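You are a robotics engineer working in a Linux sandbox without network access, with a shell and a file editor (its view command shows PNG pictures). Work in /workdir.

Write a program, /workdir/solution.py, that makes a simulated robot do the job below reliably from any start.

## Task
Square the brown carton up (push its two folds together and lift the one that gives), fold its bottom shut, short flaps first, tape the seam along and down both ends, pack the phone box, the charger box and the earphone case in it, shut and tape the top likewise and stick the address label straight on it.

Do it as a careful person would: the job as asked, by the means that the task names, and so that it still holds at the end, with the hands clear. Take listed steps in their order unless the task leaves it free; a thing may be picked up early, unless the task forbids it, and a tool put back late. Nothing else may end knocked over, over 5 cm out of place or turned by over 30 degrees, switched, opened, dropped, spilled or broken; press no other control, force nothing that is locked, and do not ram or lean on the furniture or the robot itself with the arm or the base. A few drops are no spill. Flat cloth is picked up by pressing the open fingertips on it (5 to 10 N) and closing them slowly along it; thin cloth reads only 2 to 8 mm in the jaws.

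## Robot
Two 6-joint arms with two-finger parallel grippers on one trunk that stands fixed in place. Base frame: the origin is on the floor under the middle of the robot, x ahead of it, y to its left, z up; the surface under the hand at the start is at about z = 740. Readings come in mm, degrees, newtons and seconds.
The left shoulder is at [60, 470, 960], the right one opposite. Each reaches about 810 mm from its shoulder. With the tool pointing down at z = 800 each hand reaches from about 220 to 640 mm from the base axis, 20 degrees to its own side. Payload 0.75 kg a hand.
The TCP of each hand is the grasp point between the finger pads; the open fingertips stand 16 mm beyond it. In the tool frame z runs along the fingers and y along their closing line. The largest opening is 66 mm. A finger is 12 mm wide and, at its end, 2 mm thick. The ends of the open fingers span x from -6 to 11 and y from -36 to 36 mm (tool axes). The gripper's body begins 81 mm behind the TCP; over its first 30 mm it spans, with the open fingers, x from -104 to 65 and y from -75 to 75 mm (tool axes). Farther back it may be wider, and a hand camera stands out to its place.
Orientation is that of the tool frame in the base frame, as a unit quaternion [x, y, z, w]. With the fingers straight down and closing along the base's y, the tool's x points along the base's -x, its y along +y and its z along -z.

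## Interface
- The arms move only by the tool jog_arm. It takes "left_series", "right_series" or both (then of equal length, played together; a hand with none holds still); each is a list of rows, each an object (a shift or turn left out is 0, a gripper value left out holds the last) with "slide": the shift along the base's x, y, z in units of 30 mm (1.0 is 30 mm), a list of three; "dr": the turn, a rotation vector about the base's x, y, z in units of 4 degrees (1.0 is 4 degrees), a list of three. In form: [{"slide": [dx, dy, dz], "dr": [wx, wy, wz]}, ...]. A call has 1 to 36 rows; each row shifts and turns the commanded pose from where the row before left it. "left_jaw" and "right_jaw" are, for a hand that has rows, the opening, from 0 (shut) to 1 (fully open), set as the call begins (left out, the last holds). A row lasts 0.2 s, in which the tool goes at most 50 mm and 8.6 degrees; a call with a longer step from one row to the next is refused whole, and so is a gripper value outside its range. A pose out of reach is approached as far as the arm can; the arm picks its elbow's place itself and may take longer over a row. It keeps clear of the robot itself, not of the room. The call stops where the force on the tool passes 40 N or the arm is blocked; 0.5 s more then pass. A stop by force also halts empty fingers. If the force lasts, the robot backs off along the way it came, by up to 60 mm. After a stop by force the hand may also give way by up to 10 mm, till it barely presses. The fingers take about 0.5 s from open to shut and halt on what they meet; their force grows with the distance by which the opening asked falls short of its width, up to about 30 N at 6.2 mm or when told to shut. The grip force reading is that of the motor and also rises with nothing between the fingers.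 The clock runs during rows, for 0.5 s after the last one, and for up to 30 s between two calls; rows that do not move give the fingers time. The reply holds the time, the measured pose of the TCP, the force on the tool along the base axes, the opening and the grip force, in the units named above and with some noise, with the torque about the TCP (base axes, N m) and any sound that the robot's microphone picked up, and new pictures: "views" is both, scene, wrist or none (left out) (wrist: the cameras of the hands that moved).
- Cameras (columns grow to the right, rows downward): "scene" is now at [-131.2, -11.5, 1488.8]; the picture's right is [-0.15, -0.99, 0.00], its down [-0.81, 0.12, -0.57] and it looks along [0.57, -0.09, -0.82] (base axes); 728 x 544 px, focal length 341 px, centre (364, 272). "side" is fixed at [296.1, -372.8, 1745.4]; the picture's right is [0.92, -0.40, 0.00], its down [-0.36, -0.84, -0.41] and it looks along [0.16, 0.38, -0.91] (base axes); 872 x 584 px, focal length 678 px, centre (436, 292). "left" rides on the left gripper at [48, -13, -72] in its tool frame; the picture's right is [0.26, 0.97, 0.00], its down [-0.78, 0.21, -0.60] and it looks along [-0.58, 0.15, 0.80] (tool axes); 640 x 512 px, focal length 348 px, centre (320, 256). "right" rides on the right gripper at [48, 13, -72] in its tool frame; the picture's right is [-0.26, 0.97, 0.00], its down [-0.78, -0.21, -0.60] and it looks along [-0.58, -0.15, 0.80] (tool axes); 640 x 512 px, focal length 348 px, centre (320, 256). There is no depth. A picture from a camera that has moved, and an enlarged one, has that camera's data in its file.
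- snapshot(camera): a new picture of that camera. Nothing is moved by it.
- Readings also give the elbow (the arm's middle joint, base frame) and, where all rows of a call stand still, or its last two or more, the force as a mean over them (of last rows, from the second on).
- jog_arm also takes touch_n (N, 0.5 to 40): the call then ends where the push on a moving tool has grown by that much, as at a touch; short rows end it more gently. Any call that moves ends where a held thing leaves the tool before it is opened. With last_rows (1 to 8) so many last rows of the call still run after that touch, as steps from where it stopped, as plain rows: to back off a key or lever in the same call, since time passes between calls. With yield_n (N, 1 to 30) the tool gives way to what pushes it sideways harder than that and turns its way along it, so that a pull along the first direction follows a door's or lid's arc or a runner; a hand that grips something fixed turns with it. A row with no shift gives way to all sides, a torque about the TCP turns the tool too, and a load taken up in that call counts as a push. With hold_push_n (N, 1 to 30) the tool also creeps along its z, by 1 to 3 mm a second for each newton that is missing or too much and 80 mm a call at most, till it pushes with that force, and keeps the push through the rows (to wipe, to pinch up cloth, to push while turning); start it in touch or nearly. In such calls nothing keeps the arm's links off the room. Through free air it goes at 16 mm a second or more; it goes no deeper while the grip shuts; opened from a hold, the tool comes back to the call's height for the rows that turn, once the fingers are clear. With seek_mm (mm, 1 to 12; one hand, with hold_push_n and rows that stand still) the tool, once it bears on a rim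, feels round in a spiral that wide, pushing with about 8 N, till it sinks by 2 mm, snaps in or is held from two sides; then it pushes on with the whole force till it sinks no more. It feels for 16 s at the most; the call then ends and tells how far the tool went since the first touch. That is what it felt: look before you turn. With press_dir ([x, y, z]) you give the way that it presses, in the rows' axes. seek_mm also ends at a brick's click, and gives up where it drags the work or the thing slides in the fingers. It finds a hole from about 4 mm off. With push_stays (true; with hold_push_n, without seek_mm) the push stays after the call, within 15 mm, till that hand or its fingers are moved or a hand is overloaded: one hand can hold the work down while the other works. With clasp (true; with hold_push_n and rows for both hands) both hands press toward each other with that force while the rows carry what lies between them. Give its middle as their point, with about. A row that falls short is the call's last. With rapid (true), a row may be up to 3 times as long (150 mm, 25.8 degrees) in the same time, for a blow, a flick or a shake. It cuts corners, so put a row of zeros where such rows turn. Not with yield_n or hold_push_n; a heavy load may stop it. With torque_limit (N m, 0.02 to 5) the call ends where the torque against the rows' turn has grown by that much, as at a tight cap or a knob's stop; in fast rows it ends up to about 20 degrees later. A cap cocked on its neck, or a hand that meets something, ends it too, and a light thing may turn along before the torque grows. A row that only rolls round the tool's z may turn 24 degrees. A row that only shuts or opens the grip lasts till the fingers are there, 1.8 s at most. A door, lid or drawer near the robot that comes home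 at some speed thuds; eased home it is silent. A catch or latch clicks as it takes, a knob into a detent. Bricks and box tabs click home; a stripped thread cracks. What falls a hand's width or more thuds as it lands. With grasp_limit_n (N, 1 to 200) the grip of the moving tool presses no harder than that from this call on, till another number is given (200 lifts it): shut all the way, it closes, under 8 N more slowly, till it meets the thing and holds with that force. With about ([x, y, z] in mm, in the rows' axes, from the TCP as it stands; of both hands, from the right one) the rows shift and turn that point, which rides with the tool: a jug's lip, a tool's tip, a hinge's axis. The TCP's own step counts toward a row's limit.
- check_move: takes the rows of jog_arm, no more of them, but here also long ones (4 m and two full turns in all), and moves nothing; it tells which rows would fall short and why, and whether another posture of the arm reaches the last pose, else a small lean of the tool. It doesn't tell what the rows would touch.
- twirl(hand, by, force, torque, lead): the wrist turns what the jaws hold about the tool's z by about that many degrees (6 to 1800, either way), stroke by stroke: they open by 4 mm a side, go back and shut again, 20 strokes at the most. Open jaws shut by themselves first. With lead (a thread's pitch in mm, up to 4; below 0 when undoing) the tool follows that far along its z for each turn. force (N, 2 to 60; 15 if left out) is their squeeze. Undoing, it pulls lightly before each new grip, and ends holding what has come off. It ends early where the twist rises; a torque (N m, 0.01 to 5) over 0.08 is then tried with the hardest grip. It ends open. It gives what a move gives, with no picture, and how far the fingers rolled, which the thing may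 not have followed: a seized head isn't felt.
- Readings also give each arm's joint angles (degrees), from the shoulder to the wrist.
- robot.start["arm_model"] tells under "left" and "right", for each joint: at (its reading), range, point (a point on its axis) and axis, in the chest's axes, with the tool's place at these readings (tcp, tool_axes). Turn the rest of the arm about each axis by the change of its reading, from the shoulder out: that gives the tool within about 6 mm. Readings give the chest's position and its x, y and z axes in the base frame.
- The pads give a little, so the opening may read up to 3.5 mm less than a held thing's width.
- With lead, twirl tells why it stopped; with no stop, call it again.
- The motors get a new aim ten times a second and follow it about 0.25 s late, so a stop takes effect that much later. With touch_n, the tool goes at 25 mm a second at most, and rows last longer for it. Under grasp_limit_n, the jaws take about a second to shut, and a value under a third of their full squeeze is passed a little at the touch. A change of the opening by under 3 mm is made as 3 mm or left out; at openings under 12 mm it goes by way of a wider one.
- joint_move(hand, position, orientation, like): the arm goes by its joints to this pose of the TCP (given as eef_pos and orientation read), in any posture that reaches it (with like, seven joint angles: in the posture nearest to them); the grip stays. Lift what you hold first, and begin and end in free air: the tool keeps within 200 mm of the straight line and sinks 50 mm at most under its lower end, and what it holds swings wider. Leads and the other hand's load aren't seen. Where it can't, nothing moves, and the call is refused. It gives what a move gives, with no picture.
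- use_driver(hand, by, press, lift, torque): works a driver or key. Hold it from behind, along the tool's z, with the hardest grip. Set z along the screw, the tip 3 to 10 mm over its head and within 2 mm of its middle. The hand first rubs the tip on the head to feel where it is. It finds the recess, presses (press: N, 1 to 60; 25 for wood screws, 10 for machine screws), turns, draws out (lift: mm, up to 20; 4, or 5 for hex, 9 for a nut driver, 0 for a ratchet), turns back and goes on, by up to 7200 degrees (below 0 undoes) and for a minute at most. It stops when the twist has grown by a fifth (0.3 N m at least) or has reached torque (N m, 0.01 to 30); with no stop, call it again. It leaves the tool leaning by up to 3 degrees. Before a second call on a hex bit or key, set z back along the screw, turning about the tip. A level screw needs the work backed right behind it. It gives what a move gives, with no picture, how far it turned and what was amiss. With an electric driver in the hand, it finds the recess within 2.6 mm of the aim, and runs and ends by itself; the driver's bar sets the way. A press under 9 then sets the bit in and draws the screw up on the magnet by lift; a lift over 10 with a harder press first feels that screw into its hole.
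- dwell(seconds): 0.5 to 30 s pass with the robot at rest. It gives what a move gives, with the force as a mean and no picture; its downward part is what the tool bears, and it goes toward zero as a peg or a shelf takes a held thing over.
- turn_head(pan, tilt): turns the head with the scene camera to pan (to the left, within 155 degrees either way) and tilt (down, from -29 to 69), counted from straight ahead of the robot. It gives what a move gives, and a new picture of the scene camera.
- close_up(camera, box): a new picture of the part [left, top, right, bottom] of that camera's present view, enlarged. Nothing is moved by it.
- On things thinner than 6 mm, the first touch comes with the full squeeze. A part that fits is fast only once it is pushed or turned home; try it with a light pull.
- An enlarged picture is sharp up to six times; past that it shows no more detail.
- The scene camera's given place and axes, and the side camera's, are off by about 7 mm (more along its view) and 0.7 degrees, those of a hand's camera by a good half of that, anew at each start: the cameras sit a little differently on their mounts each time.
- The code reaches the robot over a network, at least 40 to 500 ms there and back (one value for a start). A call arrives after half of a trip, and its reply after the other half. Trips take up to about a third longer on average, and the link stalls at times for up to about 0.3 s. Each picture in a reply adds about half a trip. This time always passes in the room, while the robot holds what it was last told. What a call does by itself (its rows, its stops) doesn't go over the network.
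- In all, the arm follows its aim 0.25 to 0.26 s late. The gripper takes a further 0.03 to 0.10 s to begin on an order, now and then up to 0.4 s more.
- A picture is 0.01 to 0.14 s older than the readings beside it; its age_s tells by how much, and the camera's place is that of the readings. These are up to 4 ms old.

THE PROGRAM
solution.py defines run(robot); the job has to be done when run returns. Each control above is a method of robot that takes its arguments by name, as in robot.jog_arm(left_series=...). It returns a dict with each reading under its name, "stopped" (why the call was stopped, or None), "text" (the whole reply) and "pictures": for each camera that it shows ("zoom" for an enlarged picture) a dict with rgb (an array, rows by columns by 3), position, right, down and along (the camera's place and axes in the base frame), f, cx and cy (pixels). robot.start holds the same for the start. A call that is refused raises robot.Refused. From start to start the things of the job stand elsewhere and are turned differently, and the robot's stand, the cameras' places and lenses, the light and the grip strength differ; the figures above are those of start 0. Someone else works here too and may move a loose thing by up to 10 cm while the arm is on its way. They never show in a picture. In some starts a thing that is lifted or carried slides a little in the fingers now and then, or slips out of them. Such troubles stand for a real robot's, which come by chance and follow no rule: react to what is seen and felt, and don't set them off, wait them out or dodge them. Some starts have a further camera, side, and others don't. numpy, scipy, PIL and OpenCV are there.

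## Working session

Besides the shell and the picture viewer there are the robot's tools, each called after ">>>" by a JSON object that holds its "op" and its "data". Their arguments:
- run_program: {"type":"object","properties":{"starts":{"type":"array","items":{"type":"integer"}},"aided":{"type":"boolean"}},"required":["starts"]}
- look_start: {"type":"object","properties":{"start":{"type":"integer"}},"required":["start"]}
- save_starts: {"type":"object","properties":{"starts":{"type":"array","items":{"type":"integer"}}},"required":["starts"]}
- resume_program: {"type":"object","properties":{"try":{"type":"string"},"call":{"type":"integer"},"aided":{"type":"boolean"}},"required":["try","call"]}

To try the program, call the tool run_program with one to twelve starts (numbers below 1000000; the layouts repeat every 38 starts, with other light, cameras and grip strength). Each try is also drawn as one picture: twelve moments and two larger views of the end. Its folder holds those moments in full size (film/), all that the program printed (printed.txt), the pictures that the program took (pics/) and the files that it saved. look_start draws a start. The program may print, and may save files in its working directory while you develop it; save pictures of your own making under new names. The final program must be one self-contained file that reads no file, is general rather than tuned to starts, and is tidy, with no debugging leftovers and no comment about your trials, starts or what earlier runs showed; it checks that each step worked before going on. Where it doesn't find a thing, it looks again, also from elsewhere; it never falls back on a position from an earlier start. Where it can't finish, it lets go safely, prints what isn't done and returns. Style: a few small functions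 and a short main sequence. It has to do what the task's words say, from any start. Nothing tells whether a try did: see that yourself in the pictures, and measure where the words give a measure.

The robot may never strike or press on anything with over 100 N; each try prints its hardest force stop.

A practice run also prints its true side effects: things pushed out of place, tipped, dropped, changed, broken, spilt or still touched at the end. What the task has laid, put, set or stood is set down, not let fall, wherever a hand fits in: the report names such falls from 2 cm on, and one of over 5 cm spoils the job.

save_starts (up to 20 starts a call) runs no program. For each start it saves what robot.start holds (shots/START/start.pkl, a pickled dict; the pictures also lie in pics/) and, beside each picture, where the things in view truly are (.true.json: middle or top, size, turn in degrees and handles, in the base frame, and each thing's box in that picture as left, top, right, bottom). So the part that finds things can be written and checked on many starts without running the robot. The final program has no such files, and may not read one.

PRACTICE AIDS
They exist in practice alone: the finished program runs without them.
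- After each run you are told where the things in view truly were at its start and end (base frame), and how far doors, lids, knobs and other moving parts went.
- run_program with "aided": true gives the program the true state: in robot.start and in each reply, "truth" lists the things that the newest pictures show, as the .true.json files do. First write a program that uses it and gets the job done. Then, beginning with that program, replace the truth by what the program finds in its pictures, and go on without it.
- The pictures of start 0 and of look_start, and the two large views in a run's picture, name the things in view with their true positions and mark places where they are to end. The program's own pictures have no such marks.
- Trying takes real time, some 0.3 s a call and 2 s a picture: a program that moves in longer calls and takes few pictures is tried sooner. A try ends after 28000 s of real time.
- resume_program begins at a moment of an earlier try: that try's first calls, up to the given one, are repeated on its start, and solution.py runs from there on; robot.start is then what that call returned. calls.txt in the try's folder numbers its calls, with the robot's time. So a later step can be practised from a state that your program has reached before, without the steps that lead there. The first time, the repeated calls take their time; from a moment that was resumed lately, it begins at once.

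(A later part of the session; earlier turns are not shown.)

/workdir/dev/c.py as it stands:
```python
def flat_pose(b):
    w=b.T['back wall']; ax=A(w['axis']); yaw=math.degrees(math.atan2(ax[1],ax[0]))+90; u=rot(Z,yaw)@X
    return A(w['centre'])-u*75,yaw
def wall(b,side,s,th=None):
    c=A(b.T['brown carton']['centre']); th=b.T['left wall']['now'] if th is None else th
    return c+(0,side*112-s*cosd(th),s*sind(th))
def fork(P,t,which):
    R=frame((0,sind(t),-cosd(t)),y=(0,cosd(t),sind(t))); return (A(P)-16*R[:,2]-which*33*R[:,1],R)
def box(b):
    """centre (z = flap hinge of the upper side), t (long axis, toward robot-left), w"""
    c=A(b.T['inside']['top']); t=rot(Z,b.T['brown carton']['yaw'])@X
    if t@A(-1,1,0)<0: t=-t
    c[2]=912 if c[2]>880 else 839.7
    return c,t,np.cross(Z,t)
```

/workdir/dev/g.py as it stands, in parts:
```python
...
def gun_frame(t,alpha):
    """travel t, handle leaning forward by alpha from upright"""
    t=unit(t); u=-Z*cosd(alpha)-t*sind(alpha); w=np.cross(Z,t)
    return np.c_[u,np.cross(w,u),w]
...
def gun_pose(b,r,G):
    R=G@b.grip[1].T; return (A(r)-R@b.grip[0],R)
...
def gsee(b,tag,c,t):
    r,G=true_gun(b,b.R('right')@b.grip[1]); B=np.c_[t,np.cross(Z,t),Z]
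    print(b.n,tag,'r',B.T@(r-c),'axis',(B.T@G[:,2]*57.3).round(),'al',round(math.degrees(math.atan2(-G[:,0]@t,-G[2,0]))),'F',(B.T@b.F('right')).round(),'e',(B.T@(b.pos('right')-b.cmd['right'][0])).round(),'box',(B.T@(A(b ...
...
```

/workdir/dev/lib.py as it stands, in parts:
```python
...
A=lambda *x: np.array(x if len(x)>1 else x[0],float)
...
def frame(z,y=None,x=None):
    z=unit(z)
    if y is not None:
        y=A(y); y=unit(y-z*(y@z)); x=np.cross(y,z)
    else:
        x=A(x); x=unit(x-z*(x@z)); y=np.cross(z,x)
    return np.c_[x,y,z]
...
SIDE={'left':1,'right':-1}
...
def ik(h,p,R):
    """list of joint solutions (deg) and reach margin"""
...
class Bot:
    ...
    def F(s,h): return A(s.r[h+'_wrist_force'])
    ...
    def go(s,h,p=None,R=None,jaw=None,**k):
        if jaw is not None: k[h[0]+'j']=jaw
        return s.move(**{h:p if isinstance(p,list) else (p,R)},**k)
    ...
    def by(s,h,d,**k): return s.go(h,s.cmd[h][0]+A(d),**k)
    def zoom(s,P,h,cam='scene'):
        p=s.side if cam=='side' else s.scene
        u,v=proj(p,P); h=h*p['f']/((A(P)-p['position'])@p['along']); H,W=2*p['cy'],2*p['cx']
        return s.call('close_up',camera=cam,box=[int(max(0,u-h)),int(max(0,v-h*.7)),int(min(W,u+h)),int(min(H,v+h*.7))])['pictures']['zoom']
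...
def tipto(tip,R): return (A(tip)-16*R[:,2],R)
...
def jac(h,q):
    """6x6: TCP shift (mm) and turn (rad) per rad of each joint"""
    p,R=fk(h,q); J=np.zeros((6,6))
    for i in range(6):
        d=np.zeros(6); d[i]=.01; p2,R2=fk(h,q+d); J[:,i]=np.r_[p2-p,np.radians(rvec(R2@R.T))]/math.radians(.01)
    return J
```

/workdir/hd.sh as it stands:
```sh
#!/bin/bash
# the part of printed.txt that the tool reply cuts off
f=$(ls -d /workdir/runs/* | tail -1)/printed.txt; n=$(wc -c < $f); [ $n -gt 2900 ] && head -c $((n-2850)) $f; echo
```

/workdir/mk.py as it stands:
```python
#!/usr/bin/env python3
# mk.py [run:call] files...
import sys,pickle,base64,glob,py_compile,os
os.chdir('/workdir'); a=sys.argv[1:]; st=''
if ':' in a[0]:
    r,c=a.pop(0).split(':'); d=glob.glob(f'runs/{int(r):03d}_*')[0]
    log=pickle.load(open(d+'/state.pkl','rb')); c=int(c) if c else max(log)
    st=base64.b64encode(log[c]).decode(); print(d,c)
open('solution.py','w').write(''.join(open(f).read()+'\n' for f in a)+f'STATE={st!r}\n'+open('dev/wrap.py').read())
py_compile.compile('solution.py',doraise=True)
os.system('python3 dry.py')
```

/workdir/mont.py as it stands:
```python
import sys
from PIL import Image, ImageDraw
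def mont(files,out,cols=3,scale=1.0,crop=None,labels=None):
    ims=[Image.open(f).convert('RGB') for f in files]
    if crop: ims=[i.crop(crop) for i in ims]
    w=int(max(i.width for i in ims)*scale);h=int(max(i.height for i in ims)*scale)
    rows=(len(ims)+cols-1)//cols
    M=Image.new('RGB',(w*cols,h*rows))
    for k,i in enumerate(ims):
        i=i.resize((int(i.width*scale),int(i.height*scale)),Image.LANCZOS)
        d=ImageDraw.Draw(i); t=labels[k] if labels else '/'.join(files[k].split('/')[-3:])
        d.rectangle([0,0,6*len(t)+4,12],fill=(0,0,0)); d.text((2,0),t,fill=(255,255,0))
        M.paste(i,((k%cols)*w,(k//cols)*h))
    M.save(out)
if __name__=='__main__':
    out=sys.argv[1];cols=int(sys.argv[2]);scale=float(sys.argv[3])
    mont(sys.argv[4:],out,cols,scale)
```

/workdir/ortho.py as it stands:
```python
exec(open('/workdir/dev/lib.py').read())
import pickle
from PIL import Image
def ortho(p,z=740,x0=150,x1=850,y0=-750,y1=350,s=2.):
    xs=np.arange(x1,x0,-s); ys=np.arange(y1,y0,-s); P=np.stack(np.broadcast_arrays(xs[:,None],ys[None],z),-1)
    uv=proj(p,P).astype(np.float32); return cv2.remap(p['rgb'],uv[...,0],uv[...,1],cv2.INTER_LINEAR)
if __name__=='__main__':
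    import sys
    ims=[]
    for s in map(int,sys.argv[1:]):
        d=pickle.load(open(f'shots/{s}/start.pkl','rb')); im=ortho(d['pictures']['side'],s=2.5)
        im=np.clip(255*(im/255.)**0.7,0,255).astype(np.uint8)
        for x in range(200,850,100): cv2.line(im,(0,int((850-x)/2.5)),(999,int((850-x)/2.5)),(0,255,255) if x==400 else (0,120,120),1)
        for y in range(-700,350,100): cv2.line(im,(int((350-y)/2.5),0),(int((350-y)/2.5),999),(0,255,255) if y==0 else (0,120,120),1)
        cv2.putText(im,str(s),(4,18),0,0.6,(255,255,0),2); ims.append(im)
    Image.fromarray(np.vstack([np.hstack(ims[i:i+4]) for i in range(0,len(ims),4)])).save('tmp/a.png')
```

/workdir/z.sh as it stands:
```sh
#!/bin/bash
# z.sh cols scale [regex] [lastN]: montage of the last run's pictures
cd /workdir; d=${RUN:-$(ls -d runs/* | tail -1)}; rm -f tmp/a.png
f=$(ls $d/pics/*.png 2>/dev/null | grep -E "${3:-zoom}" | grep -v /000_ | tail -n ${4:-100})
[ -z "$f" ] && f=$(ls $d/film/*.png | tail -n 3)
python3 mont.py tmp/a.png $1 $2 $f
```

>>> {"op": "resume_program", "data": {"try": "048_start25", "call": 120, "aided": true}}

```text
start 25: the program ran to its end; ended at 329 s after 13 calls; force stops 0; side effects: post carton back bottom is still touched; post carton front bottom is still touched; post gun is still touched; picture: runs/052_start25/film.png
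truly, at the start (base frame, mm): brown carton middle [430.0, -145.0, 742.0], turned -90.0 degrees; phone box middle [320.0, 80.0, 757.0], turned -88.0 degrees; brown carton inside top [388.0, -145.0, 818.0], turned -90.0 degrees; charger box middle [396.0, 152.0, 757.0], turned 4.0 degrees; earphone case middle [604.0, -40.0, 752.0], turned -114.0 degrees; address label middle [585.0, 80.0, 815.0], turned -90.0 degrees; brown carton back wall middle [430.0, -295.0, 751.0], turned to 178.0 degrees (shut 90.0, open 0.0); brown carton back top flap middle [516.0, -295.0, 751.0], turned to 0.0 degrees (shut 90.0, open 0.0); brown carton back bottom flap middle [344.0, -295.0, 751.0], turned to 0.0 degrees (shut 90.0, open 0.0); brown carton front top flap middle [516.0, -145.0, 742.0], turned to 0.0 degrees (shut 90.0, open 0.0); brown carton left wall middle [430.0, -110.0, 748.0], turned to 2.0 degrees (shut 90.0, open 0.0); brown carton left top flap middle [512.0, -110.0, 748.0], turned to 0.0 degrees (shut 90.0, open 0.0); brown carton front bottom flap middle [344.0, -145.0, 742.0], turned to 0.0 degrees (shut 90.0, open 0.0); brown carton left bottom flap middle [348.0, -110.0, 748.0], turned to 0.0 degrees (shut 90.0, open 0.0); blue tape gun middle [464.0, -543.0, 769.0], turned 5.0 degrees; yellow test lead middle [325.0, 336.0, 743.0]
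truly, at the end (base frame, mm): brown carton middle [392.0, -140.0, 864.0], turned -41.0 degrees; phone box middle [306.0, 128.0, 757.0], turned -88.0 degrees; brown carton inside top [442.0, -82.0, 906.0], turned -41.0 degrees; charger box middle [396.0, 152.0, 757.0], turned 4.0 degrees; earphone case middle [604.0, -40.0, 752.0], turned -114.0 degrees; address label middle [585.0, 80.0, 815.0], turned -90.0 degrees; brown carton left bottom flap middle [388.0, -37.0, 908.0], turned to 90.0 degrees (shut 90.0, open 0.0); brown carton left wall middle [360.0, -10.0, 864.0], turned to 87.4 degrees (shut 90.0, open 0.0); blue tape gun middle [619.0, -245.0, 978.0], turned 135.0 degrees; brown carton front bottom flap middle [417.0, -111.0, 912.0], turned to 90.3 degrees (shut 90.0, open 0.0); brown carton back bottom flap middle [473.0, -57.0, 912.0], turned to 90.3 degrees (shut 90.0, open 0.0); brown carton back wall middle [498.0, -28.0, 864.0], turned to 92.6 degrees (shut 90.0, open 0.0); brown carton left top flap middle [360.0, -10.0, 781.0], turned to -0.2 degrees (shut 90.0, open 0.0); brown carton right bottom flap middle [501.0, -131.0, 908.0], turned to 90.0 degrees (shut 90.0, open 0.0); brown carton front top flap middle [392.0, -139.0, 778.0], turned to 1.1 degrees (shut 90.0, open 0.0); brown carton right wall middle [529.0, -157.0, 864.0], turned to 87.4 degrees (shut 90.0, open 0.0)
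truly, parts that move: brown carton back wall turns from 90 (shut) to 0 (open) degrees: 178 at the start, 92.6 to 178 on the way, 92.6 at the end; brown carton back top flap turns from 90 (shut) to 0 (open) degrees: 0 at the start, 0 to 0 on the way, 0 at the end; brown carton back bottom flap turns from 90 (shut) to 0 (open) degrees: 0 at the start, 0 to 90.3 on the way, 90.3 at the end; brown carton front top flap turns from 90 (shut) to 0 (open) degrees: 0 at the start, 0 to 1.1 on the way, 1.1 at the end; brown carton left wall turns from 90 (shut) to 0 (open) degrees: 2 at the start, 2 to 87.4 on the way, 87.4 at the end; brown carton left top flap turns from 90 (shut) to 0 (open) degrees: 0 at the start, -0.2 to 0 on the way, -0.2 at the end; brown carton front bottom flap turns from 90 (shut) to 0 (open) degrees: 0 at the start, 0 to 90.3 on the way, 90.3 at the end; brown carton left bottom flap turns from 90 (shut) to 0 (open) degrees: 0 at the start, 0 to 90 on the way, 90 at the end
125 front r [-144.7    0.5  -56. ] axis [-0. 57.  0.] al -35 F [-10. -10.  -8.] e [ -4.  -3. -30.] box [ 3. -0.] 90.3 90.3 
[-2.3  3.2 20.4]
126 0 r [-135.9   -0.6  -56.4] axis [ 0. 57. -0.] al -34 F [-15. -14.  -7.] e [ -3.  -4. -29.] box [ 3. -0.] 90.3 90.3 
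127 1 r [-126.6    0.4  -55.3] axis [-0. 57.  0.] al -34 F [-13. -13.  -7.] e [ -4.  -4. -28.] box [ 3. -0.] 90.3 90.3 
128 2 r [-126.3    2.5  -56. ] axis [-1. 57. -1.] al -34 F [-14. -13.  -6.] e [-11.  -0. -27.] box [ 3. -0.] 90.3 90.3 
129 3 r [-126.3    2.8  -58.2] axis [ 0. 57. -1.] al -32 F [-16. -12.  -6.] e [-19.   3. -26.] box [ 3. -0.] 90.3 90.3 
130 4 r [-125.7    3.6  -59.1] axis [ 1. 57. -1.] al -31 F [-18. -12.  -5.] e [-25.   6. -24.] box [ 3. -0.] 90.3 90.3 
131 5 r [-125.6    3.   -62.4] axis [ 1. 57. -2.] al -29 F [-17.  -9.  -5.] e [-31.   8. -24.] box [ 3. -0.] 90.3 90.3 
TEXT 132 heard: rip
132 5 r [-126.4    2.4  -38.5] axis [ 0. 57. -2.] al -28 F [ -8.  -2. -11.] e [-27.   5. -31.] box [ 3. -0.] 90.3 90.3
```

```bash
cd /workdir
cat > dev/e20.py <<'E'
def main(b):
    c,t,w=box(b); c[2]=914; c=c-t*3.5
    off=A(0,0,25)+w*4; dR=np.eye(3)
    def Q(d,z,al):
        p,R=gun_pose(b,c+t*d+Z*z,gun_frame(t,al)); return p+off,dR@R
    for a in ((-80,-5,-30),(-95,14,-25),(-103,20,-20),(-100,-5,-15),(-40,-8,0),(25,-8,15)): b.go('right',*Q(*a),v=8,w=3); gsee(b,a,c,t)
    b.zoom(c-t*60,150,'side')
    R=frame((-0.1,-1,-1),x=-Z); P=c-w*50-t*20
    b.by('left',(0,0,70),v=15); b.by('left',(60,130,20)); b.go('left',*tipto(P+(0,90,70),R),jaw=0)
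    b.go('right',*Q(70,-8,40),v=8,w=3); gsee(b,'70',c,t)
    b.go('left',*tipto(P+Z*20,R)); b.go('left',*tipto(P-Z*25,R),v=8); print(b.F('left'))
    for a in ((110,-8,60),(125,-5,65),(110,-20,65),(95,-40,65),(85,-65,65)): b.go('right',*Q(*a),v=6,w=3); gsee(b,a,c,t)
    b.zoom(c+t*100,170)
    for a in ((85,-65,50),(85,-65,35),(85,-65,20)): b.go('right',*Q(*a),v=6,w=3); gsee(b,a,c,t)
    b.zoom(c+t*100,170)
E
./mk.py 52:132 dev/lib.py dev/c.py dev/s.py dev/g.py dev/e20.py
```

```text
dry done
runs/052_start25 132
```

>>> {"op": "resume_program", "data": {"try": "052_start25", "call": 132, "aided": true}}

```text
start 25: the program ran to its end; ended at 379 s after 23 calls; force stops 0; side effects: post carton back bottom is still touched; post gun is still touched; picture: runs/053_start25/film.png
truly, at the start (base frame, mm): brown carton middle [430.0, -145.0, 742.0], turned -90.0 degrees; phone box middle [320.0, 80.0, 757.0], turned -88.0 degrees; brown carton inside top [388.0, -145.0, 818.0], turned -90.0 degrees; charger box middle [396.0, 152.0, 757.0], turned 4.0 degrees; earphone case middle [604.0, -40.0, 752.0], turned -114.0 degrees; address label middle [585.0, 80.0, 815.0], turned -90.0 degrees; brown carton back wall middle [430.0, -295.0, 751.0], turned to 178.0 degrees (shut 90.0, open 0.0); brown carton back top flap middle [516.0, -295.0, 751.0], turned to 0.0 degrees (shut 90.0, open 0.0); brown carton back bottom flap middle [344.0, -295.0, 751.0], turned to 0.0 degrees (shut 90.0, open 0.0); brown carton front top flap middle [516.0, -145.0, 742.0], turned to 0.0 degrees (shut 90.0, open 0.0); brown carton left wall middle [430.0, -110.0, 748.0], turned to 2.0 degrees (shut 90.0, open 0.0); brown carton left top flap middle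 [512.0, -110.0, 748.0], turned to 0.0 degrees (shut 90.0, open 0.0); brown carton front bottom flap middle [344.0, -145.0, 742.0], turned to 0.0 degrees (shut 90.0, open 0.0); brown carton left bottom flap middle [348.0, -110.0, 748.0], turned to 0.0 degrees (shut 90.0, open 0.0); blue tape gun middle [464.0, -543.0, 769.0], turned 5.0 degrees; yellow test lead middle [325.0, 336.0, 743.0]
truly, at the end (base frame, mm): brown carton middle [392.0, -143.0, 864.0], turned -41.0 degrees; phone box middle [306.0, 128.0, 757.0], turned -88.0 degrees; brown carton inside top [443.0, -85.0, 906.0], turned -41.0 degrees; charger box middle [396.0, 152.0, 757.0], turned 4.0 degrees; earphone case middle [604.0, -40.0, 752.0], turned -114.0 degrees; address label middle [585.0, 80.0, 815.0], turned -90.0 degrees; brown carton back bottom flap middle [473.0, -60.0, 912.0], turned to 90.4 degrees (shut 90.0, open 0.0); brown carton back wall middle [498.0, -31.0, 864.0], turned to 92.4 degrees (shut 90.0, open 0.0); blue tape gun middle [390.0, -34.0, 1066.0], turned -43.0 degrees; brown carton right bottom flap middle [501.0, -134.0, 908.0], turned to 90.0 degrees (shut 90.0, open 0.0); brown carton front bottom flap middle [417.0, -114.0, 912.0], turned to 90.3 degrees (shut 90.0, open 0.0); brown carton left bottom flap middle [389.0, -39.0, 908.0], turned to 90.3 degrees (shut 90.0, open 0.0); brown carton left wall middle [361.0, -13.0, 864.0], turned to 87.6 degrees (shut 90.0, open 0.0); brown carton front top flap middle [393.0, -142.0, 778.0], turned to 1.6 degrees (shut 90.0, open 0.0); brown carton left top flap middle [361.0, -13.0, 782.0], turned to -0.2 degrees (shut 90.0, open 0.0); label feeder middle [611.0, 80.0, 777.0], turned -90.0 degrees
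truly, parts that move: brown carton back wall turns from 90 (shut) to 0 (open) degrees: 178 at the start, 92.4 to 178 on the way, 92.4 at the end; brown carton back top flap turns from 90 (shut) to 0 (open) degrees: 0 at the start, 0 to 0 on the way, 0 at the end; brown carton back bottom flap turns from 90 (shut) to 0 (open) degrees: 0 at the start, 0 to 90.4 on the way, 90.4 at the end; brown carton front top flap turns from 90 (shut) to 0 (open) degrees: 0 at the start, 0 to 2.1 on the way, 1.6 at the end; brown carton left wall turns from 90 (shut) to 0 (open) degrees: 2 at the start, 2 to 87.6 on the way, 87.6 at the end; brown carton left top flap turns from 90 (shut) to 0 (open) degrees: 0 at the start, -0.2 to 0 on the way, -0.2 at the end; brown carton front bottom flap turns from 90 (shut) to 0 (open) degrees: 0 at the start, 0 to 90.3 on the way, 90.3 at the end; brown carton left bottom flap turns from 90 (shut) to 0 (open) degrees: 0 at the start, 0 to 90.3 on the way, 90.3 at the end
133 (-80, -5, -30) r [-126.2    7.8  -23.6] axis [ 2. 57. -0.] al -24 F [ -8.  -4. -10.] e [-29.   7. -29.] box [ 3. -0.] 90.3 90.3 
TEXT 134 heard: rip
134 (-95, 14, -25) r [-119.9    1.3    5.5] axis [ 3. 57.  1.] al -22 F [-5. -3. -7.] e [-16.   0. -26.] box [ 3. -0.] 90.3 90.3 
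135 (-103, 20, -20) r [-107.9   -2.    14.1] axis [ 1. 57.  1.] al -19 F [-6. -8. -6.] e [ -3.  -8. -27.] box [ 3. -0.] 90.3 90.3 
TEXT 136 heard: rip
136 (-100, -5, -15) r [-98.2  -7.5  11.2] axis [ 3. 57. -0.] al -17 F [ -9. -11.   3.] e [ -6.  -7. -10.] box [ 3. -0.] 90.3 90.3 
TEXT 137 heard: rip, rip, rip
137 (-40, -8, 0) r [-44.1  -6.6  11.8] axis [ 0. 57. -1.] al -1 F [-5. -9.  6.] e [-7. -7. -2.] box [ 3. -0.] 90.3 90.3 
TEXT 138 heard: rip, rip, rip
138 (25, -8, 15) r [ 8.9 -2.5 11.9] axis [ 1. 57. -1.] al 17 F [-1. -1.  0.] e [-3. -5. -1.] box [ 3. -0.] 90.3 90.3 
TEXT 143 heard: rip
143 70 r [56.3  0.2 12.2] axis [-1. 57. -0.] al 41 F [-5. 10. -4.] e [-1. -3. -5.] box [ 3. -0.] 90.3 90.3 
TEXT 145 heard: rip
[ 9.2 -7.5 21.2]
146 (110, -8, 60) r [94.2 -1.6 12.9] axis [-1. 57.  0.] al 61 F [-8.  8. -3.] e [-3. -3. -8.] box [2. 2.] 90.3 90.3 
147 (125, -5, 65) r [115.   -0.3   8.7] axis [-1. 57. -0.] al 65 F [-8.  8. -4.] e [ -0.  -2. -10.] box [2. 2.] 90.3 90.3 
TEXT 148 heard: snap, rip
148 (110, -20, 65) r [104.8  -3.9  11.2] axis [-3. 57.  1.] al 70 F [ 9. -8. -1.] e [13. -1. -8.] box [1. 2.] 90.3 90.3 
TEXT 149 heard: rip
149 (95, -40, 65) r [74.6 -4.9 12.7] axis [-3. 57.  2.] al 76 F [10. -9.  1.] e [ 7. -4. -5.] box [1. 2.] 90.3 90.3 
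TEXT 150 heard: rip
150 (85, -65, 65) r [57.4 -1.1 12.1] axis [-2. 57.  3.] al 80 F [ 4. -2.  6.] e [ 5. -4.  6.] box [1. 2.] 90.3 90.3 
TEXT 152 heard: rip
152 (85, -65, 50) r [40.6  4.7 13.1] axis [-1. 57.  6.] al 69 F [ 8. -8.  5.] e [ 6. -5.  3.] box [1. 2.] 90.3 90.3 
TEXT 153 heard: rip
153 (85, -65, 35) r [27.8  6.  11.7] axis [-4. 57.  7.] al 55 F [ 6. -7.  8.] e [ 9. -5. 10.] box [1. 2.] 90.3 90.3 
TEXT 154 heard: rip
154 (85, -65, 20) r [18.4  7.4 12.8] axis [-5. 57.  6.] al 41 F [ 4. -4. 16.] e [ 9. -4. 27.] box [1. 2.] 90.3 90.3
```

```bash
cd /workdir; ./hd.sh; ./z.sh 3 0.55 zoom 3
```

```text
(no output)
```

View /workdir/tmp/a.png

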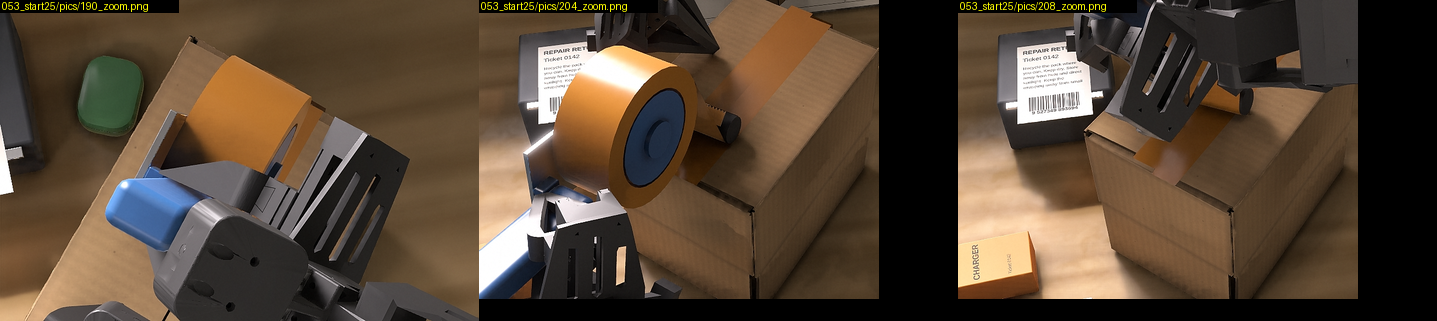

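```bash
cd /workdir
cat > dev/e20.py <<'E'
def main(b):
    c,t,w=box(b); c[2]=914; c=c-t*3.5
    off=A(0,0,25)+w*2; dR=np.eye(3)
    def Q(d,z,al):
        p,R=gun_pose(b,c+t*d+Z*z,gun_frame(t,al)); return p+off,dR@R
    for a in ((115,-16,50),(130,-10,52),(150,-10,52),(145,-30,52),(110,-35,50),(85,-40,48),(80,-75,48)): b.go('right',*Q(*a),v=6,w=3); gsee(b,a,c,t)
    b.zoom(c+t*100,170)
    for a in ((80,-75,35),(80,-75,22),(80,-75,10)): b.go('right',*Q(*a),v=6,w=3); gsee(b,a,c,t)
    b.zoom(c+t*100,170)
    for a in ((150,-75,20),(180,-60,20)): b.go('right',*Q(*a),v=10,w=3); gsee(b,a,c,t)
    b.zoom(c+t*100,170)
E
./mk.py 53:145 dev/lib.py dev/c.py dev/s.py dev/g.py dev/e20.py
```

```text
dry done
runs/053_start25 145
```

>>> {"op": "resume_program", "data": {"try": "053_start25", "call": 145, "aided": true}}

```text
start 25: the program ran to its end; ended at 387 s after 15 calls; force stops 0; side effects: post carton back bottom is still touched; post gun is still touched; picture: runs/054_start25/film.png
truly, at the start (base frame, mm): brown carton middle [430.0, -145.0, 742.0], turned -90.0 degrees; phone box middle [320.0, 80.0, 757.0], turned -88.0 degrees; brown carton inside top [388.0, -145.0, 818.0], turned -90.0 degrees; charger box middle [396.0, 152.0, 757.0], turned 4.0 degrees; earphone case middle [604.0, -40.0, 752.0], turned -114.0 degrees; address label middle [585.0, 80.0, 815.0], turned -90.0 degrees; brown carton back wall middle [430.0, -295.0, 751.0], turned to 178.0 degrees (shut 90.0, open 0.0); brown carton back top flap middle [516.0, -295.0, 751.0], turned to 0.0 degrees (shut 90.0, open 0.0); brown carton back bottom flap middle [344.0, -295.0, 751.0], turned to 0.0 degrees (shut 90.0, open 0.0); brown carton front top flap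 middle [516.0, -145.0, 742.0], turned to 0.0 degrees (shut 90.0, open 0.0); brown carton left wall middle [430.0, -110.0, 748.0], turned to 2.0 degrees (shut 90.0, open 0.0); brown carton left top flap middle [512.0, -110.0, 748.0], turned to 0.0 degrees (shut 90.0, open 0.0); brown carton front bottom flap middle [344.0, -145.0, 742.0], turned to 0.0 degrees (shut 90.0, open 0.0); brown carton left bottom flap middle [348.0, -110.0, 748.0], turned to 0.0 degrees (shut 90.0, open 0.0); blue tape gun middle [464.0, -543.0, 769.0], turned 5.0 degrees; yellow test lead middle [325.0, 336.0, 743.0]
truly, at the end (base frame, mm): brown carton middle [395.0, -148.0, 864.0], turned -40.0 degrees; phone box middle [306.0, 128.0, 757.0], turned -88.0 degrees; brown carton inside top [444.0, -89.0, 906.0], turned -40.0 degrees; charger box middle [396.0, 152.0, 757.0], turned 4.0 degrees; earphone case middle [604.0, -40.0, 752.0], turned -114.0 degrees; address label middle [585.0, 80.0, 815.0], turned -90.0 degrees; brown carton back bottom flap middle [473.0, -63.0, 912.0], turned to 90.3 degrees (shut 90.0, open 0.0); brown carton back wall middle [498.0, -34.0, 864.0], turned to 92.3 degrees (shut 90.0, open 0.0); blue tape gun middle [310.0, 26.0, 1017.0], turned -48.0 degrees; brown carton right bottom flap middle [504.0, -137.0, 908.0], turned to 90.0 degrees (shut 90.0, open 0.0); brown carton front bottom flap middle [419.0, -119.0, 912.0], turned to 90.3 degrees (shut 90.0, open 0.0); brown carton left bottom flap middle [389.0, -45.0, 908.0], turned to 90.0 degrees (shut 90.0, open 0.0); brown carton right wall middle [532.0, -163.0, 864.0], turned to 87.7 degrees (shut 90.0, open 0.0); brown carton left wall middle [361.0, -19.0, 864.0], turned to 87.7 degrees (shut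 90.0, open 0.0); brown carton left top flap middle [361.0, -19.0, 782.0], turned to -0.2 degrees (shut 90.0, open 0.0); brown carton front top flap middle [396.0, -147.0, 778.0], turned to 2.2 degrees (shut 90.0, open 0.0)
truly, parts that move: brown carton back wall turns from 90 (shut) to 0 (open) degrees: 178 at the start, 92.3 to 178 on the way, 92.3 at the end; brown carton back top flap turns from 90 (shut) to 0 (open) degrees: 0 at the start, 0 to 0 on the way, 0 at the end; brown carton back bottom flap turns from 90 (shut) to 0 (open) degrees: 0 at the start, 0 to 90.3 on the way, 90.3 at the end; brown carton front top flap turns from 90 (shut) to 0 (open) degrees: 0 at the start, 0 to 2.2 on the way, 2.2 at the end; brown carton left wall turns from 90 (shut) to 0 (open) degrees: 2 at the start, 2 to 87.7 on the way, 87.7 at the end; brown carton left top flap turns from 90 (shut) to 0 (open) degrees: 0 at the start, -0.2 to 0 on the way, -0.2 at the end; brown carton front bottom flap turns from 90 (shut) to 0 (open) degrees: 0 at the start, 0 to 90.3 on the way, 90.3 at the end; brown carton left bottom flap turns from 90 (shut) to 0 (open) degrees: 0 at the start, 0 to 90 on the way, 90 at the end
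TEXT 146 heard: rip
146 (115, -16, 50) r [95.8 -3.5 11.2] axis [-1. 57.  0.] al 52 F [-7.  7. -2.] e [-4. -4. -2.] box [ 3. -0.] 90.3 90.3 
147 (130, -10, 52) r [119.6  -3.3   7.4] axis [-0. 57. -1.] al 52 F [-8. 10. -4.] e [-0. -3. -8.] box [ 3. -0.] 90.3 90.3 
148 (150, -10, 52) r [139.1  -4.6   6.7] axis [-0. 57. -1.] al 52 F [-8. 10. -6.] e [-1. -4. -6.] box [ 3. -0.] 90.3 90.3 
149 (145, -30, 52) r [135.9  -3.7  -7.6] axis [-0. 57. -1.] al 52 F [-0. -0. -1.] e [ 1. -3. -2.] box [ 3. -0.] 90.3 90.3 
150 (110, -35, 50) r [127.5  -1.2 -40.9] axis [-1. 57.  0.] al 47 F [ 13. -12.  -6.] e [ 19.  -1. -23.] box [ 3. -0.] 90.3 90.3 
TEXT 151 heard: snap, rip, snap
151 (85, -40, 48) r [125.8   0.5 -43.4] axis [-1. 57. -1.] al 41 F [15. -9. -3.] e [ 33.   3. -15.] box [3. 1.] 90.3 90.3 
152 (80, -75, 48) r [121.9   4.5 -63.1] axis [ 2. 57. -2.] al 40 F [ 8. -0.  3.] e [28.  5.  2.] box [0. 1.] 90.3 90.3 
154 (80, -75, 35) r [140.3   5.2 -66.2] axis [ 1. 57.  0.] al 27 F [14. -9. -2.] e [42.  3. -5.] box [-1.  0.] 90.3 90.3 
155 (80, -75, 22) r [152.1   1.8 -51.6] axis [ 2. 57.  0.] al 11 F [12. -7.  4.] e [43. -0.  5.] box [-1.  0.] 90.3 90.3 
156 (80, -75, 10) r [156.7   1.  -33.3] axis [ 3. 57.  2.] al -5 F [ 9. -4.  6.] e [33. -4. 12.] box [-1.  2.] 90.3 90.3 
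158 (150, -75, 20) r [159.8   6.3 -61.6] axis [ 4. 57.  1.] al 14 F [-5.  9. -4.] e [-0. -0. -7.] box [-1.  2.] 90.3 90.3 
159 (180, -60, 20) r [189.4   4.7 -46.6] axis [ 3. 57.  1.] al 14 F [-6. 10. -6.] e [-0. -2. -8.] box [-1.  2.] 90.3 90.3
```

```bash
cd /workdir; ./hd.sh; ./z.sh 3 0.55 zoom 3
```

```text
(no output)
```

View /workdir/tmp/a.png

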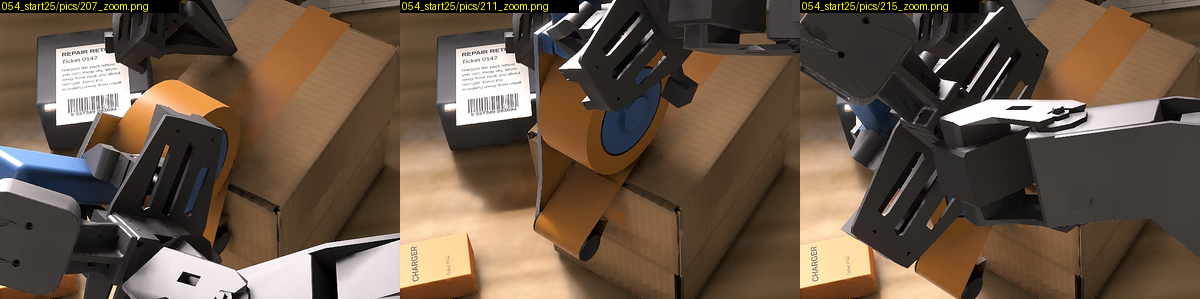

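```bash
cd /workdir; cat > dev/e22.py <<'E'
def main(b):
    c,t,w=box(b); c[2]=900
    b.by('right',(0,0,110),v=15); b.by('right',(60,-330,0)); b.by('left',(0,100,60))
    b.zoom(c+t*110,110); b.zoom(c-t*110,110,'side')
    R=frame(-Z*1.2+t*.5+X*.2,x=-X); b.go('left',c-t*80+Z*60,frame(-Z-Y*.6+X*.3,x=-X))
E
sed -i '$d' dev/e22.py
./mk.py 54: dev/lib.py dev/c.py dev/s.py dev/g.py dev/e22.py
```

```text
dry done
runs/054_start25 160
```

>>> {"op": "resume_program", "data": {"try": "054_start25", "call": 160, "aided": true}}

```text
start 25: the program ran to its end; ended at 396 s after 5 calls; force stops 0; side effects: post gun is still touched; picture: runs/055_start25/film.png
truly, at the start (base frame, mm): brown carton middle [430.0, -145.0, 742.0], turned -90.0 degrees; phone box middle [320.0, 80.0, 757.0], turned -88.0 degrees; brown carton inside top [388.0, -145.0, 818.0], turned -90.0 degrees; charger box middle [396.0, 152.0, 757.0], turned 4.0 degrees; earphone case middle [604.0, -40.0, 752.0], turned -114.0 degrees; address label middle [585.0, 80.0, 815.0], turned -90.0 degrees; brown carton back wall middle [430.0, -295.0, 751.0], turned to 178.0 degrees (shut 90.0, open 0.0); brown carton back top flap middle [516.0, -295.0, 751.0], turned to 0.0 degrees (shut 90.0, open 0.0); brown carton back bottom flap middle [344.0, -295.0, 751.0], turned to 0.0 degrees (shut 90.0, open 0.0); brown carton front top flap middle [516.0, -145.0, 742.0], turned to 0.0 degrees (shut 90.0, open 0.0); brown carton left wall middle [430.0, -110.0, 748.0], turned to 2.0 degrees (shut 90.0, open 0.0); brown carton left top flap middle [512.0, -110.0, 748.0], turned to 0.0 degrees (shut 90.0, open 0.0); brown carton front bottom flap middle [344.0, -145.0, 742.0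], turned to 0.0 degrees (shut 90.0, open 0.0); brown carton left bottom flap middle [348.0, -110.0, 748.0], turned to 0.0 degrees (shut 90.0, open 0.0); blue tape gun middle [464.0, -543.0, 769.0], turned 5.0 degrees; yellow test lead middle [325.0, 336.0, 743.0]
truly, at the end (base frame, mm): brown carton middle [395.0, -147.0, 864.0], turned -40.0 degrees; phone box middle [306.0, 128.0, 757.0], turned -88.0 degrees; brown carton inside top [444.0, -88.0, 906.0], turned -40.0 degrees; charger box middle [396.0, 152.0, 757.0], turned 4.0 degrees; earphone case middle [604.0, -40.0, 752.0], turned -114.0 degrees; address label middle [585.0, 80.0, 815.0], turned -90.0 degrees; blue tape gun middle [370.0, -293.0, 1130.0], turned -45.0 degrees; brown carton back wall middle [498.0, -33.0, 864.0], turned to 92.3 degrees (shut 90.0, open 0.0); brown carton back bottom flap middle [473.0, -63.0, 912.0], turned to 90.3 degrees (shut 90.0, open 0.0); brown carton left bottom flap middle [389.0, -44.0, 908.0], turned to 90.0 degrees (shut 90.0, open 0.0); brown carton left wall middle [360.0, -18.0, 864.0], turned to 87.7 degrees (shut 90.0, open 0.0); brown carton back top flap middle [498.0, -33.0, 778.0], turned to -0.3 degrees (shut 90.0, open 0.0); brown carton front bottom flap middle [419.0, -118.0, 912.0], turned to 90.3 degrees (shut 90.0, open 0.0); brown carton right bottom flap middle [504.0, -136.0, 908.0], turned to 90.0 degrees (shut 90.0, open 0.0); label feeder middle [611.0, 80.0, 777.0], turned -90.0 degrees; brown carton left top flap middle [360.0, -18.0, 782.0], turned to -0.2 degrees (shut 90.0, open 0.0)
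truly, parts that move: brown carton back wall turns from 90 (shut) to 0 (open) degrees: 178 at the start, 92.3 to 178 on the way, 92.3 at the end; brown carton back top flap turns from 90 (shut) to 0 (open) degrees: 0 at the start, -0.4 to 0.7 on the way, -0.3 at the end; brown carton back bottom flap turns from 90 (shut) to 0 (open) degrees: 0 at the start, 0 to 90.3 on the way, 90.3 at the end; brown carton front top flap turns from 90 (shut) to 0 (open) degrees: 0 at the start, 0 to 2.2 on the way, 2.2 at the end; brown carton left wall turns from 90 (shut) to 0 (open) degrees: 2 at the start, 2 to 87.7 on the way, 87.7 at the end; brown carton left top flap turns from 90 (shut) to 0 (open) degrees: 0 at the start, -0.2 to 0 on the way, -0.2 at the end; brown carton front bottom flap turns from 90 (shut) to 0 (open) degrees: 0 at the start, 0 to 90.3 on the way, 90.3 at the end; brown carton left bottom flap turns from 90 (shut) to 0 (open) degrees: 0 at the start, 0 to 90 on the way, 90 at the end
```

```bash
cd /workdir; ./hd.sh; ./z.sh 3 0.7 zoom 2
```

```text
(no output)
```

View /workdir/tmp/a.png

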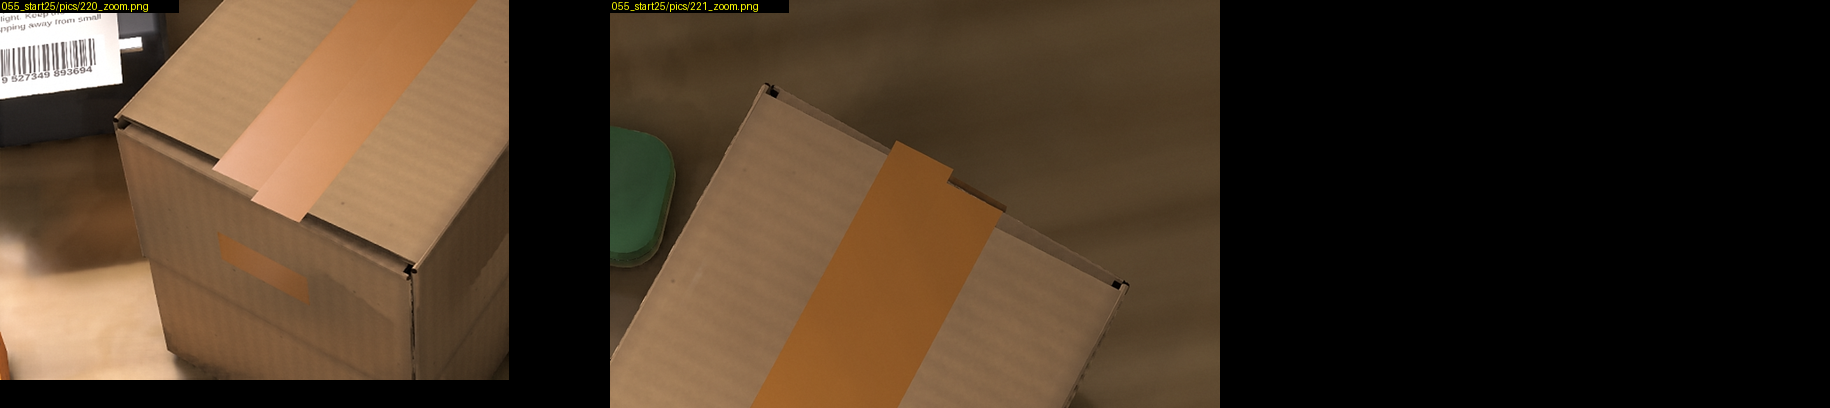

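```bash
cd /workdir
cat > tmp/fit2.py <<'E'
exec(open('/workdir/dev/lib.py').read())
import pickle,sys
from scipy.optimize import least_squares
np.set_printoptions(precision=2,suppress=True)
near=lambda h,P,q:min(ik(h,*P)[0],key=lambda c:np.abs(c-q).sum())
for run in sys.argv[1:]:
  rec=pickle.load(open(f'/workdir/runs/{run}/rec.pkl','rb'))
  for h in SIDE:
    Q=[];C=[];W=[];Js=[];Zs=[]
    for n,cmd,r in rec:
        q=np.delete(A(r[h+'_joint angles']),2); P=(A(r[h+'_eef_pos']),Rot.from_quat(r[h+'_orientation']).as_matrix())
        Q.append(near(h,P,q)); C.append(cmd[h]); J=jac(h,q); Js.append(J); W.append(np.r_[r[h+'_wrist_force'],r[h+'_wrist_torque']]); Zs.append(P[1][:,2])
    Q=np.array(Q);W=np.array(W)[1:];Js=np.array(Js)[1:];Zs=np.array(Zs)[1:]
    def err(x): return np.array([q-near(h,(c[0]+x[:3],c[1]@Rot.from_rotvec(np.radians(x[3:6])).as_matrix()),q) for q,c in zip(Q,C)])[1:]
    for back_ in (0,200):
        Jp=np.array([J[:3]+np.cross(J[3:].T,-back_*z).T for J,z in zip(Js,Zs)])/1000
        T=np.einsum('nij,ni->nj',Jp,W[:,:3])
        def parts(x):
            E=err(x); out=[];co=[]
            for i in range(3):
                M=np.c_[T[:,i],Js[:,2,i]/1000,np.ones(len(T))]; k=np.linalg.lstsq(M,E[:,i],rcond=None)[0]; out.append(E[:,i]-M@k); co.append(k)
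            return out,co
        x=least_squares(lambda x:np.r_[np.ravel(parts(x)[0]),(x-(0,0,8,0,0,0))*.05],np.zeros(6)).x; o,co=parts(x)
        print(run,h,back_,x,[round(a.std(),2) for a in o],*co)
E
python3 tmp/fit2.py 049_start25; python3 - <<'E'
exec(open('/workdir/dev/lib.py').read())
import pickle
np.set_printoptions(precision=2,suppress=True)
near=lambda h,P,q:min(ik(h,*P)[0],key=lambda c:np.abs(c-q).sum())
for run in ('050','052'):
  for n,cmd,r in pickle.load(open(f'/workdir/runs/{run}_start25/rec.pkl','rb')):
    h='right';q=np.delete(A(r[h+'_joint angles']),2); P=(A(r[h+'_eef_pos']),Rot.from_quat(r[h+'_orientation']).as_matrix())
    J=jac(h,q); t=A(-.755,.656,0); T=A(r[h+'_wrist_torque'])
    if 122<n<131: print(n,near(h,P,q)-near(h,cmd[h],q),'tau',J[:3].T@A(r[h+'_wrist_force'])/1000+J[3:].T@T,'T',J[3:].T@T)
E
```

```text
049_start25 left 0 [ 0.72 -2.32  8.61  0.75 -0.56  0.01] [np.float64(0.25), np.float64(0.41), np.float64(0.43)] [-1.74e-02  1.19e+10 -4.54e-01] [0.23 2.24 1.48] [ 0.14 -1.61 -0.01]
049_start25 left 200 [ 0.71 -1.8   8.85  0.73 -0.47 -0.  ] [np.float64(0.25), np.float64(0.26), np.float64(0.39)] [ 1.07e-01  1.29e+10 -3.82e-01] [0.35 0.86 0.87] [ 0.35 -2.01 -0.08]
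049_start25 right 0 [ 0.83  3.8   7.34 -0.5  -1.16 -0.  ] [np.float64(0.26), np.float64(0.44), np.float64(0.3)] [ 1.22e-01  7.71e+10 -5.73e-01] [ 0.34 -0.25  0.46] [ 0.16 -0.31  0.37]
049_start25 right 200 [ 1.21  3.28  8.2  -0.5  -1.15 -0.01] [np.float64(0.26), np.float64(0.25), np.float64(0.29)] [ 3.47e-01  5.80e+10 -4.39e-01] [ 0.43 -1.14 -0.17] [ 0.33 -1.14  0.26]
123 [-1.23  3.09 -1.41 -0.22  0.58 -1.2 ] tau [-2.74  4.21 -0.81 -0.34 -2.23 -0.16] T [ 0.09 -0.07 -0.07 -0.13  0.01 -0.16]
124 [-1.79  2.74 -1.17 -0.49  0.18 -2.01] tau [-3.54  4.03 -1.2  -0.48 -2.61 -0.3 ] T [ 0.04 -0.21 -0.21 -0.26 -0.14 -0.3 ]
125 [-2.29  2.78 -1.26 -0.53  0.11 -2.9 ] tau [-4.23  3.67 -1.43 -0.71 -2.77 -0.47] T [ 0.08 -0.2  -0.2  -0.47 -0.15 -0.47]
126 [-2.79  2.64 -1.22 -0.65  0.   -3.6 ] tau [-4.9   4.22 -1.28 -0.91 -3.07 -0.56] T [ 0.   -0.31 -0.31 -0.56 -0.3  -0.56]
127 [-2.78  2.81 -1.4  -0.77 -0.11 -4.24] tau [-4.68  3.22 -2.13 -0.97 -3.13 -0.82] T [ 0.12 -0.41 -0.41 -0.79 -0.32 -0.82]
128 [-3.16  2.73 -1.39 -0.32  0.06 -5.29] tau [-4.91  4.05 -1.07 -1.14 -2.91 -0.79] T [ 0.08 -0.41 -0.41 -0.75 -0.34 -0.79]
129 [-2.73  2.73 -1.18  0.2   0.15 -6.09] tau [-4.43  4.44 -0.67 -1.14 -2.64 -0.78] T [ 0.12 -0.4  -0.4  -0.74 -0.31 -0.78]
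130 [-2.53  2.89 -0.29 -0.12 -0.16 -6.05] tau [-3.01  6.23  3.28 -1.74 -1.1  -0.76] T [-0.21 -0.67 -0.67 -0.72 -0.74 -0.76]
123 [ 0.13  2.22 -1.5  -0.82 -0.14  0.43] tau [-1.79  1.78 -0.39 -0.37 -1.49 -0.16] T [ 0.19  0.    0.   -0.23  0.13 -0.16]
124 [ 0.08  3.32 -1.08 -0.36 -0.18  0.37] tau [-2.59  4.17 -0.92 -0.34 -3.33 -0.16] T [ 0.18 -0.02 -0.02 -0.2   0.12 -0.16]
125 [-0.    3.21 -0.69 -0.22 -0.04  0.07] tau [-2.47  5.27  0.73 -0.84 -2.61 -0.1 ] T [-0.03 -0.09 -0.09 -0.08 -0.08 -0.1 ]
126 [ 0.11  3.17 -0.89 -0.54  0.01  0.14] tau [-3.39  5.08 -0.61 -0.61 -3.54 -0.2 ] T [ 0.23 -0.02 -0.02 -0.25  0.15 -0.2 ]
127 [ 0.05  3.28 -1.2  -0.58  0.11  0.17] tau [-3.    5.07 -0.4  -0.63 -3.24 -0.2 ] T [ 0.22 -0.02 -0.02 -0.26  0.14 -0.2 ]
128 [-0.69  3.19 -1.23 -0.7  -0.07 -0.53] tau [-3.5   4.19 -1.17 -0.49 -3.47 -0.33] T [ 0.16 -0.15 -0.15 -0.36  0.01 -0.33]
129 [-1.44  3.19 -1.36 -0.8  -0.11 -1.15] tau [-4.53  4.47 -1.18 -0.71 -3.7  -0.46] T [ 0.23 -0.22 -0.22 -0.46  0.02 -0.46]
130 [-2.01  2.9  -1.28 -1.03 -0.38 -1.71] tau [-5.8   3.75 -1.94 -0.72 -4.15 -0.62] T [ 0.18 -0.34 -0.34 -0.62 -0.12 -0.62]
```

```bash
cd /workdir
cat lay.py | head -40; cat tab.py | head -20
```

```text
exec(open('/workdir/dev/lib.py').read())
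from tab import truth
from ortho import ortho
import pickle,sys
from PIL import Image
S=3.2
def px(P): return (int((350-P[1])/S),int((850-P[0])/S))
def rect(im,c,yaw,a,b,col):
    R=rot(Z,yaw)[:2,:2]; pts=np.array([px(A(c[:2])+R@A(i*a/2,j*b/2)) for i,j in((1,1),(1,-1),(-1,-1),(-1,1))]); cv2.polylines(im,[pts],True,col,1)
ims=[]
for s in map(int,sys.argv[1:]):
    T=truth(s); d=pickle.load(open(f'shots/{s}/start.pkl','rb')); im=ortho(d['pictures']['side'],s=S)
    im=np.clip(255*(im/255.)**0.7,0,255).astype(np.uint8)
    for x in range(200,850,200): cv2.line(im,px((x,350)),px((x,-750)),(0,120,120),1)
    for y in range(-600,350,200): cv2.line(im,px((850,y)),px((150,y)),(0,200,200) if y==0 else (0,120,120),1)
    w=T['brown carton back wall']; ax=A(w['axis']); yaw=math.degrees(math.atan2(ax[1],ax[0]))+90; u=rot(Z,yaw)@X
    rect(im,A(w['centre'])-u*75,yaw,370,248,(255,255,0))
    for n,col in(('phone box',(255,255,255)),('charger box',(255,0,0)),('earphone case',(0,255,0)),('address label',(0,0,255))):
        t=T[n]; rect(im,t['centre'],t['yaw'],*t['size'][:2],col)
    cv2.putText(im,str(s),(4,18),0,0.6,(255,255,0),2); ims.append(im)
while len(ims)%5: ims.append(ims[0]*0)
Image.fromarray(np.vstack([np.hstack(ims[i:i+5]) for i in range(0,len(ims),5)])).save('tmp/a.png')
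import json,glob,pickle,numpy as np
def truth(s):
    T={}
    for f in glob.glob(f'shots/{s}/pics/*.true.json'):
        for t in json.load(open(f))['things']: T[t['name']]=t
    return T
if __name__=='__main__':
  for s in range(38):
    T=truth(s)
    for n in ['blue tape gun','brown carton','dust brush']:
        if n in T:
            t=dict(T[n]); t.pop('box',None); t.pop('name'); print(s,n,t)
```

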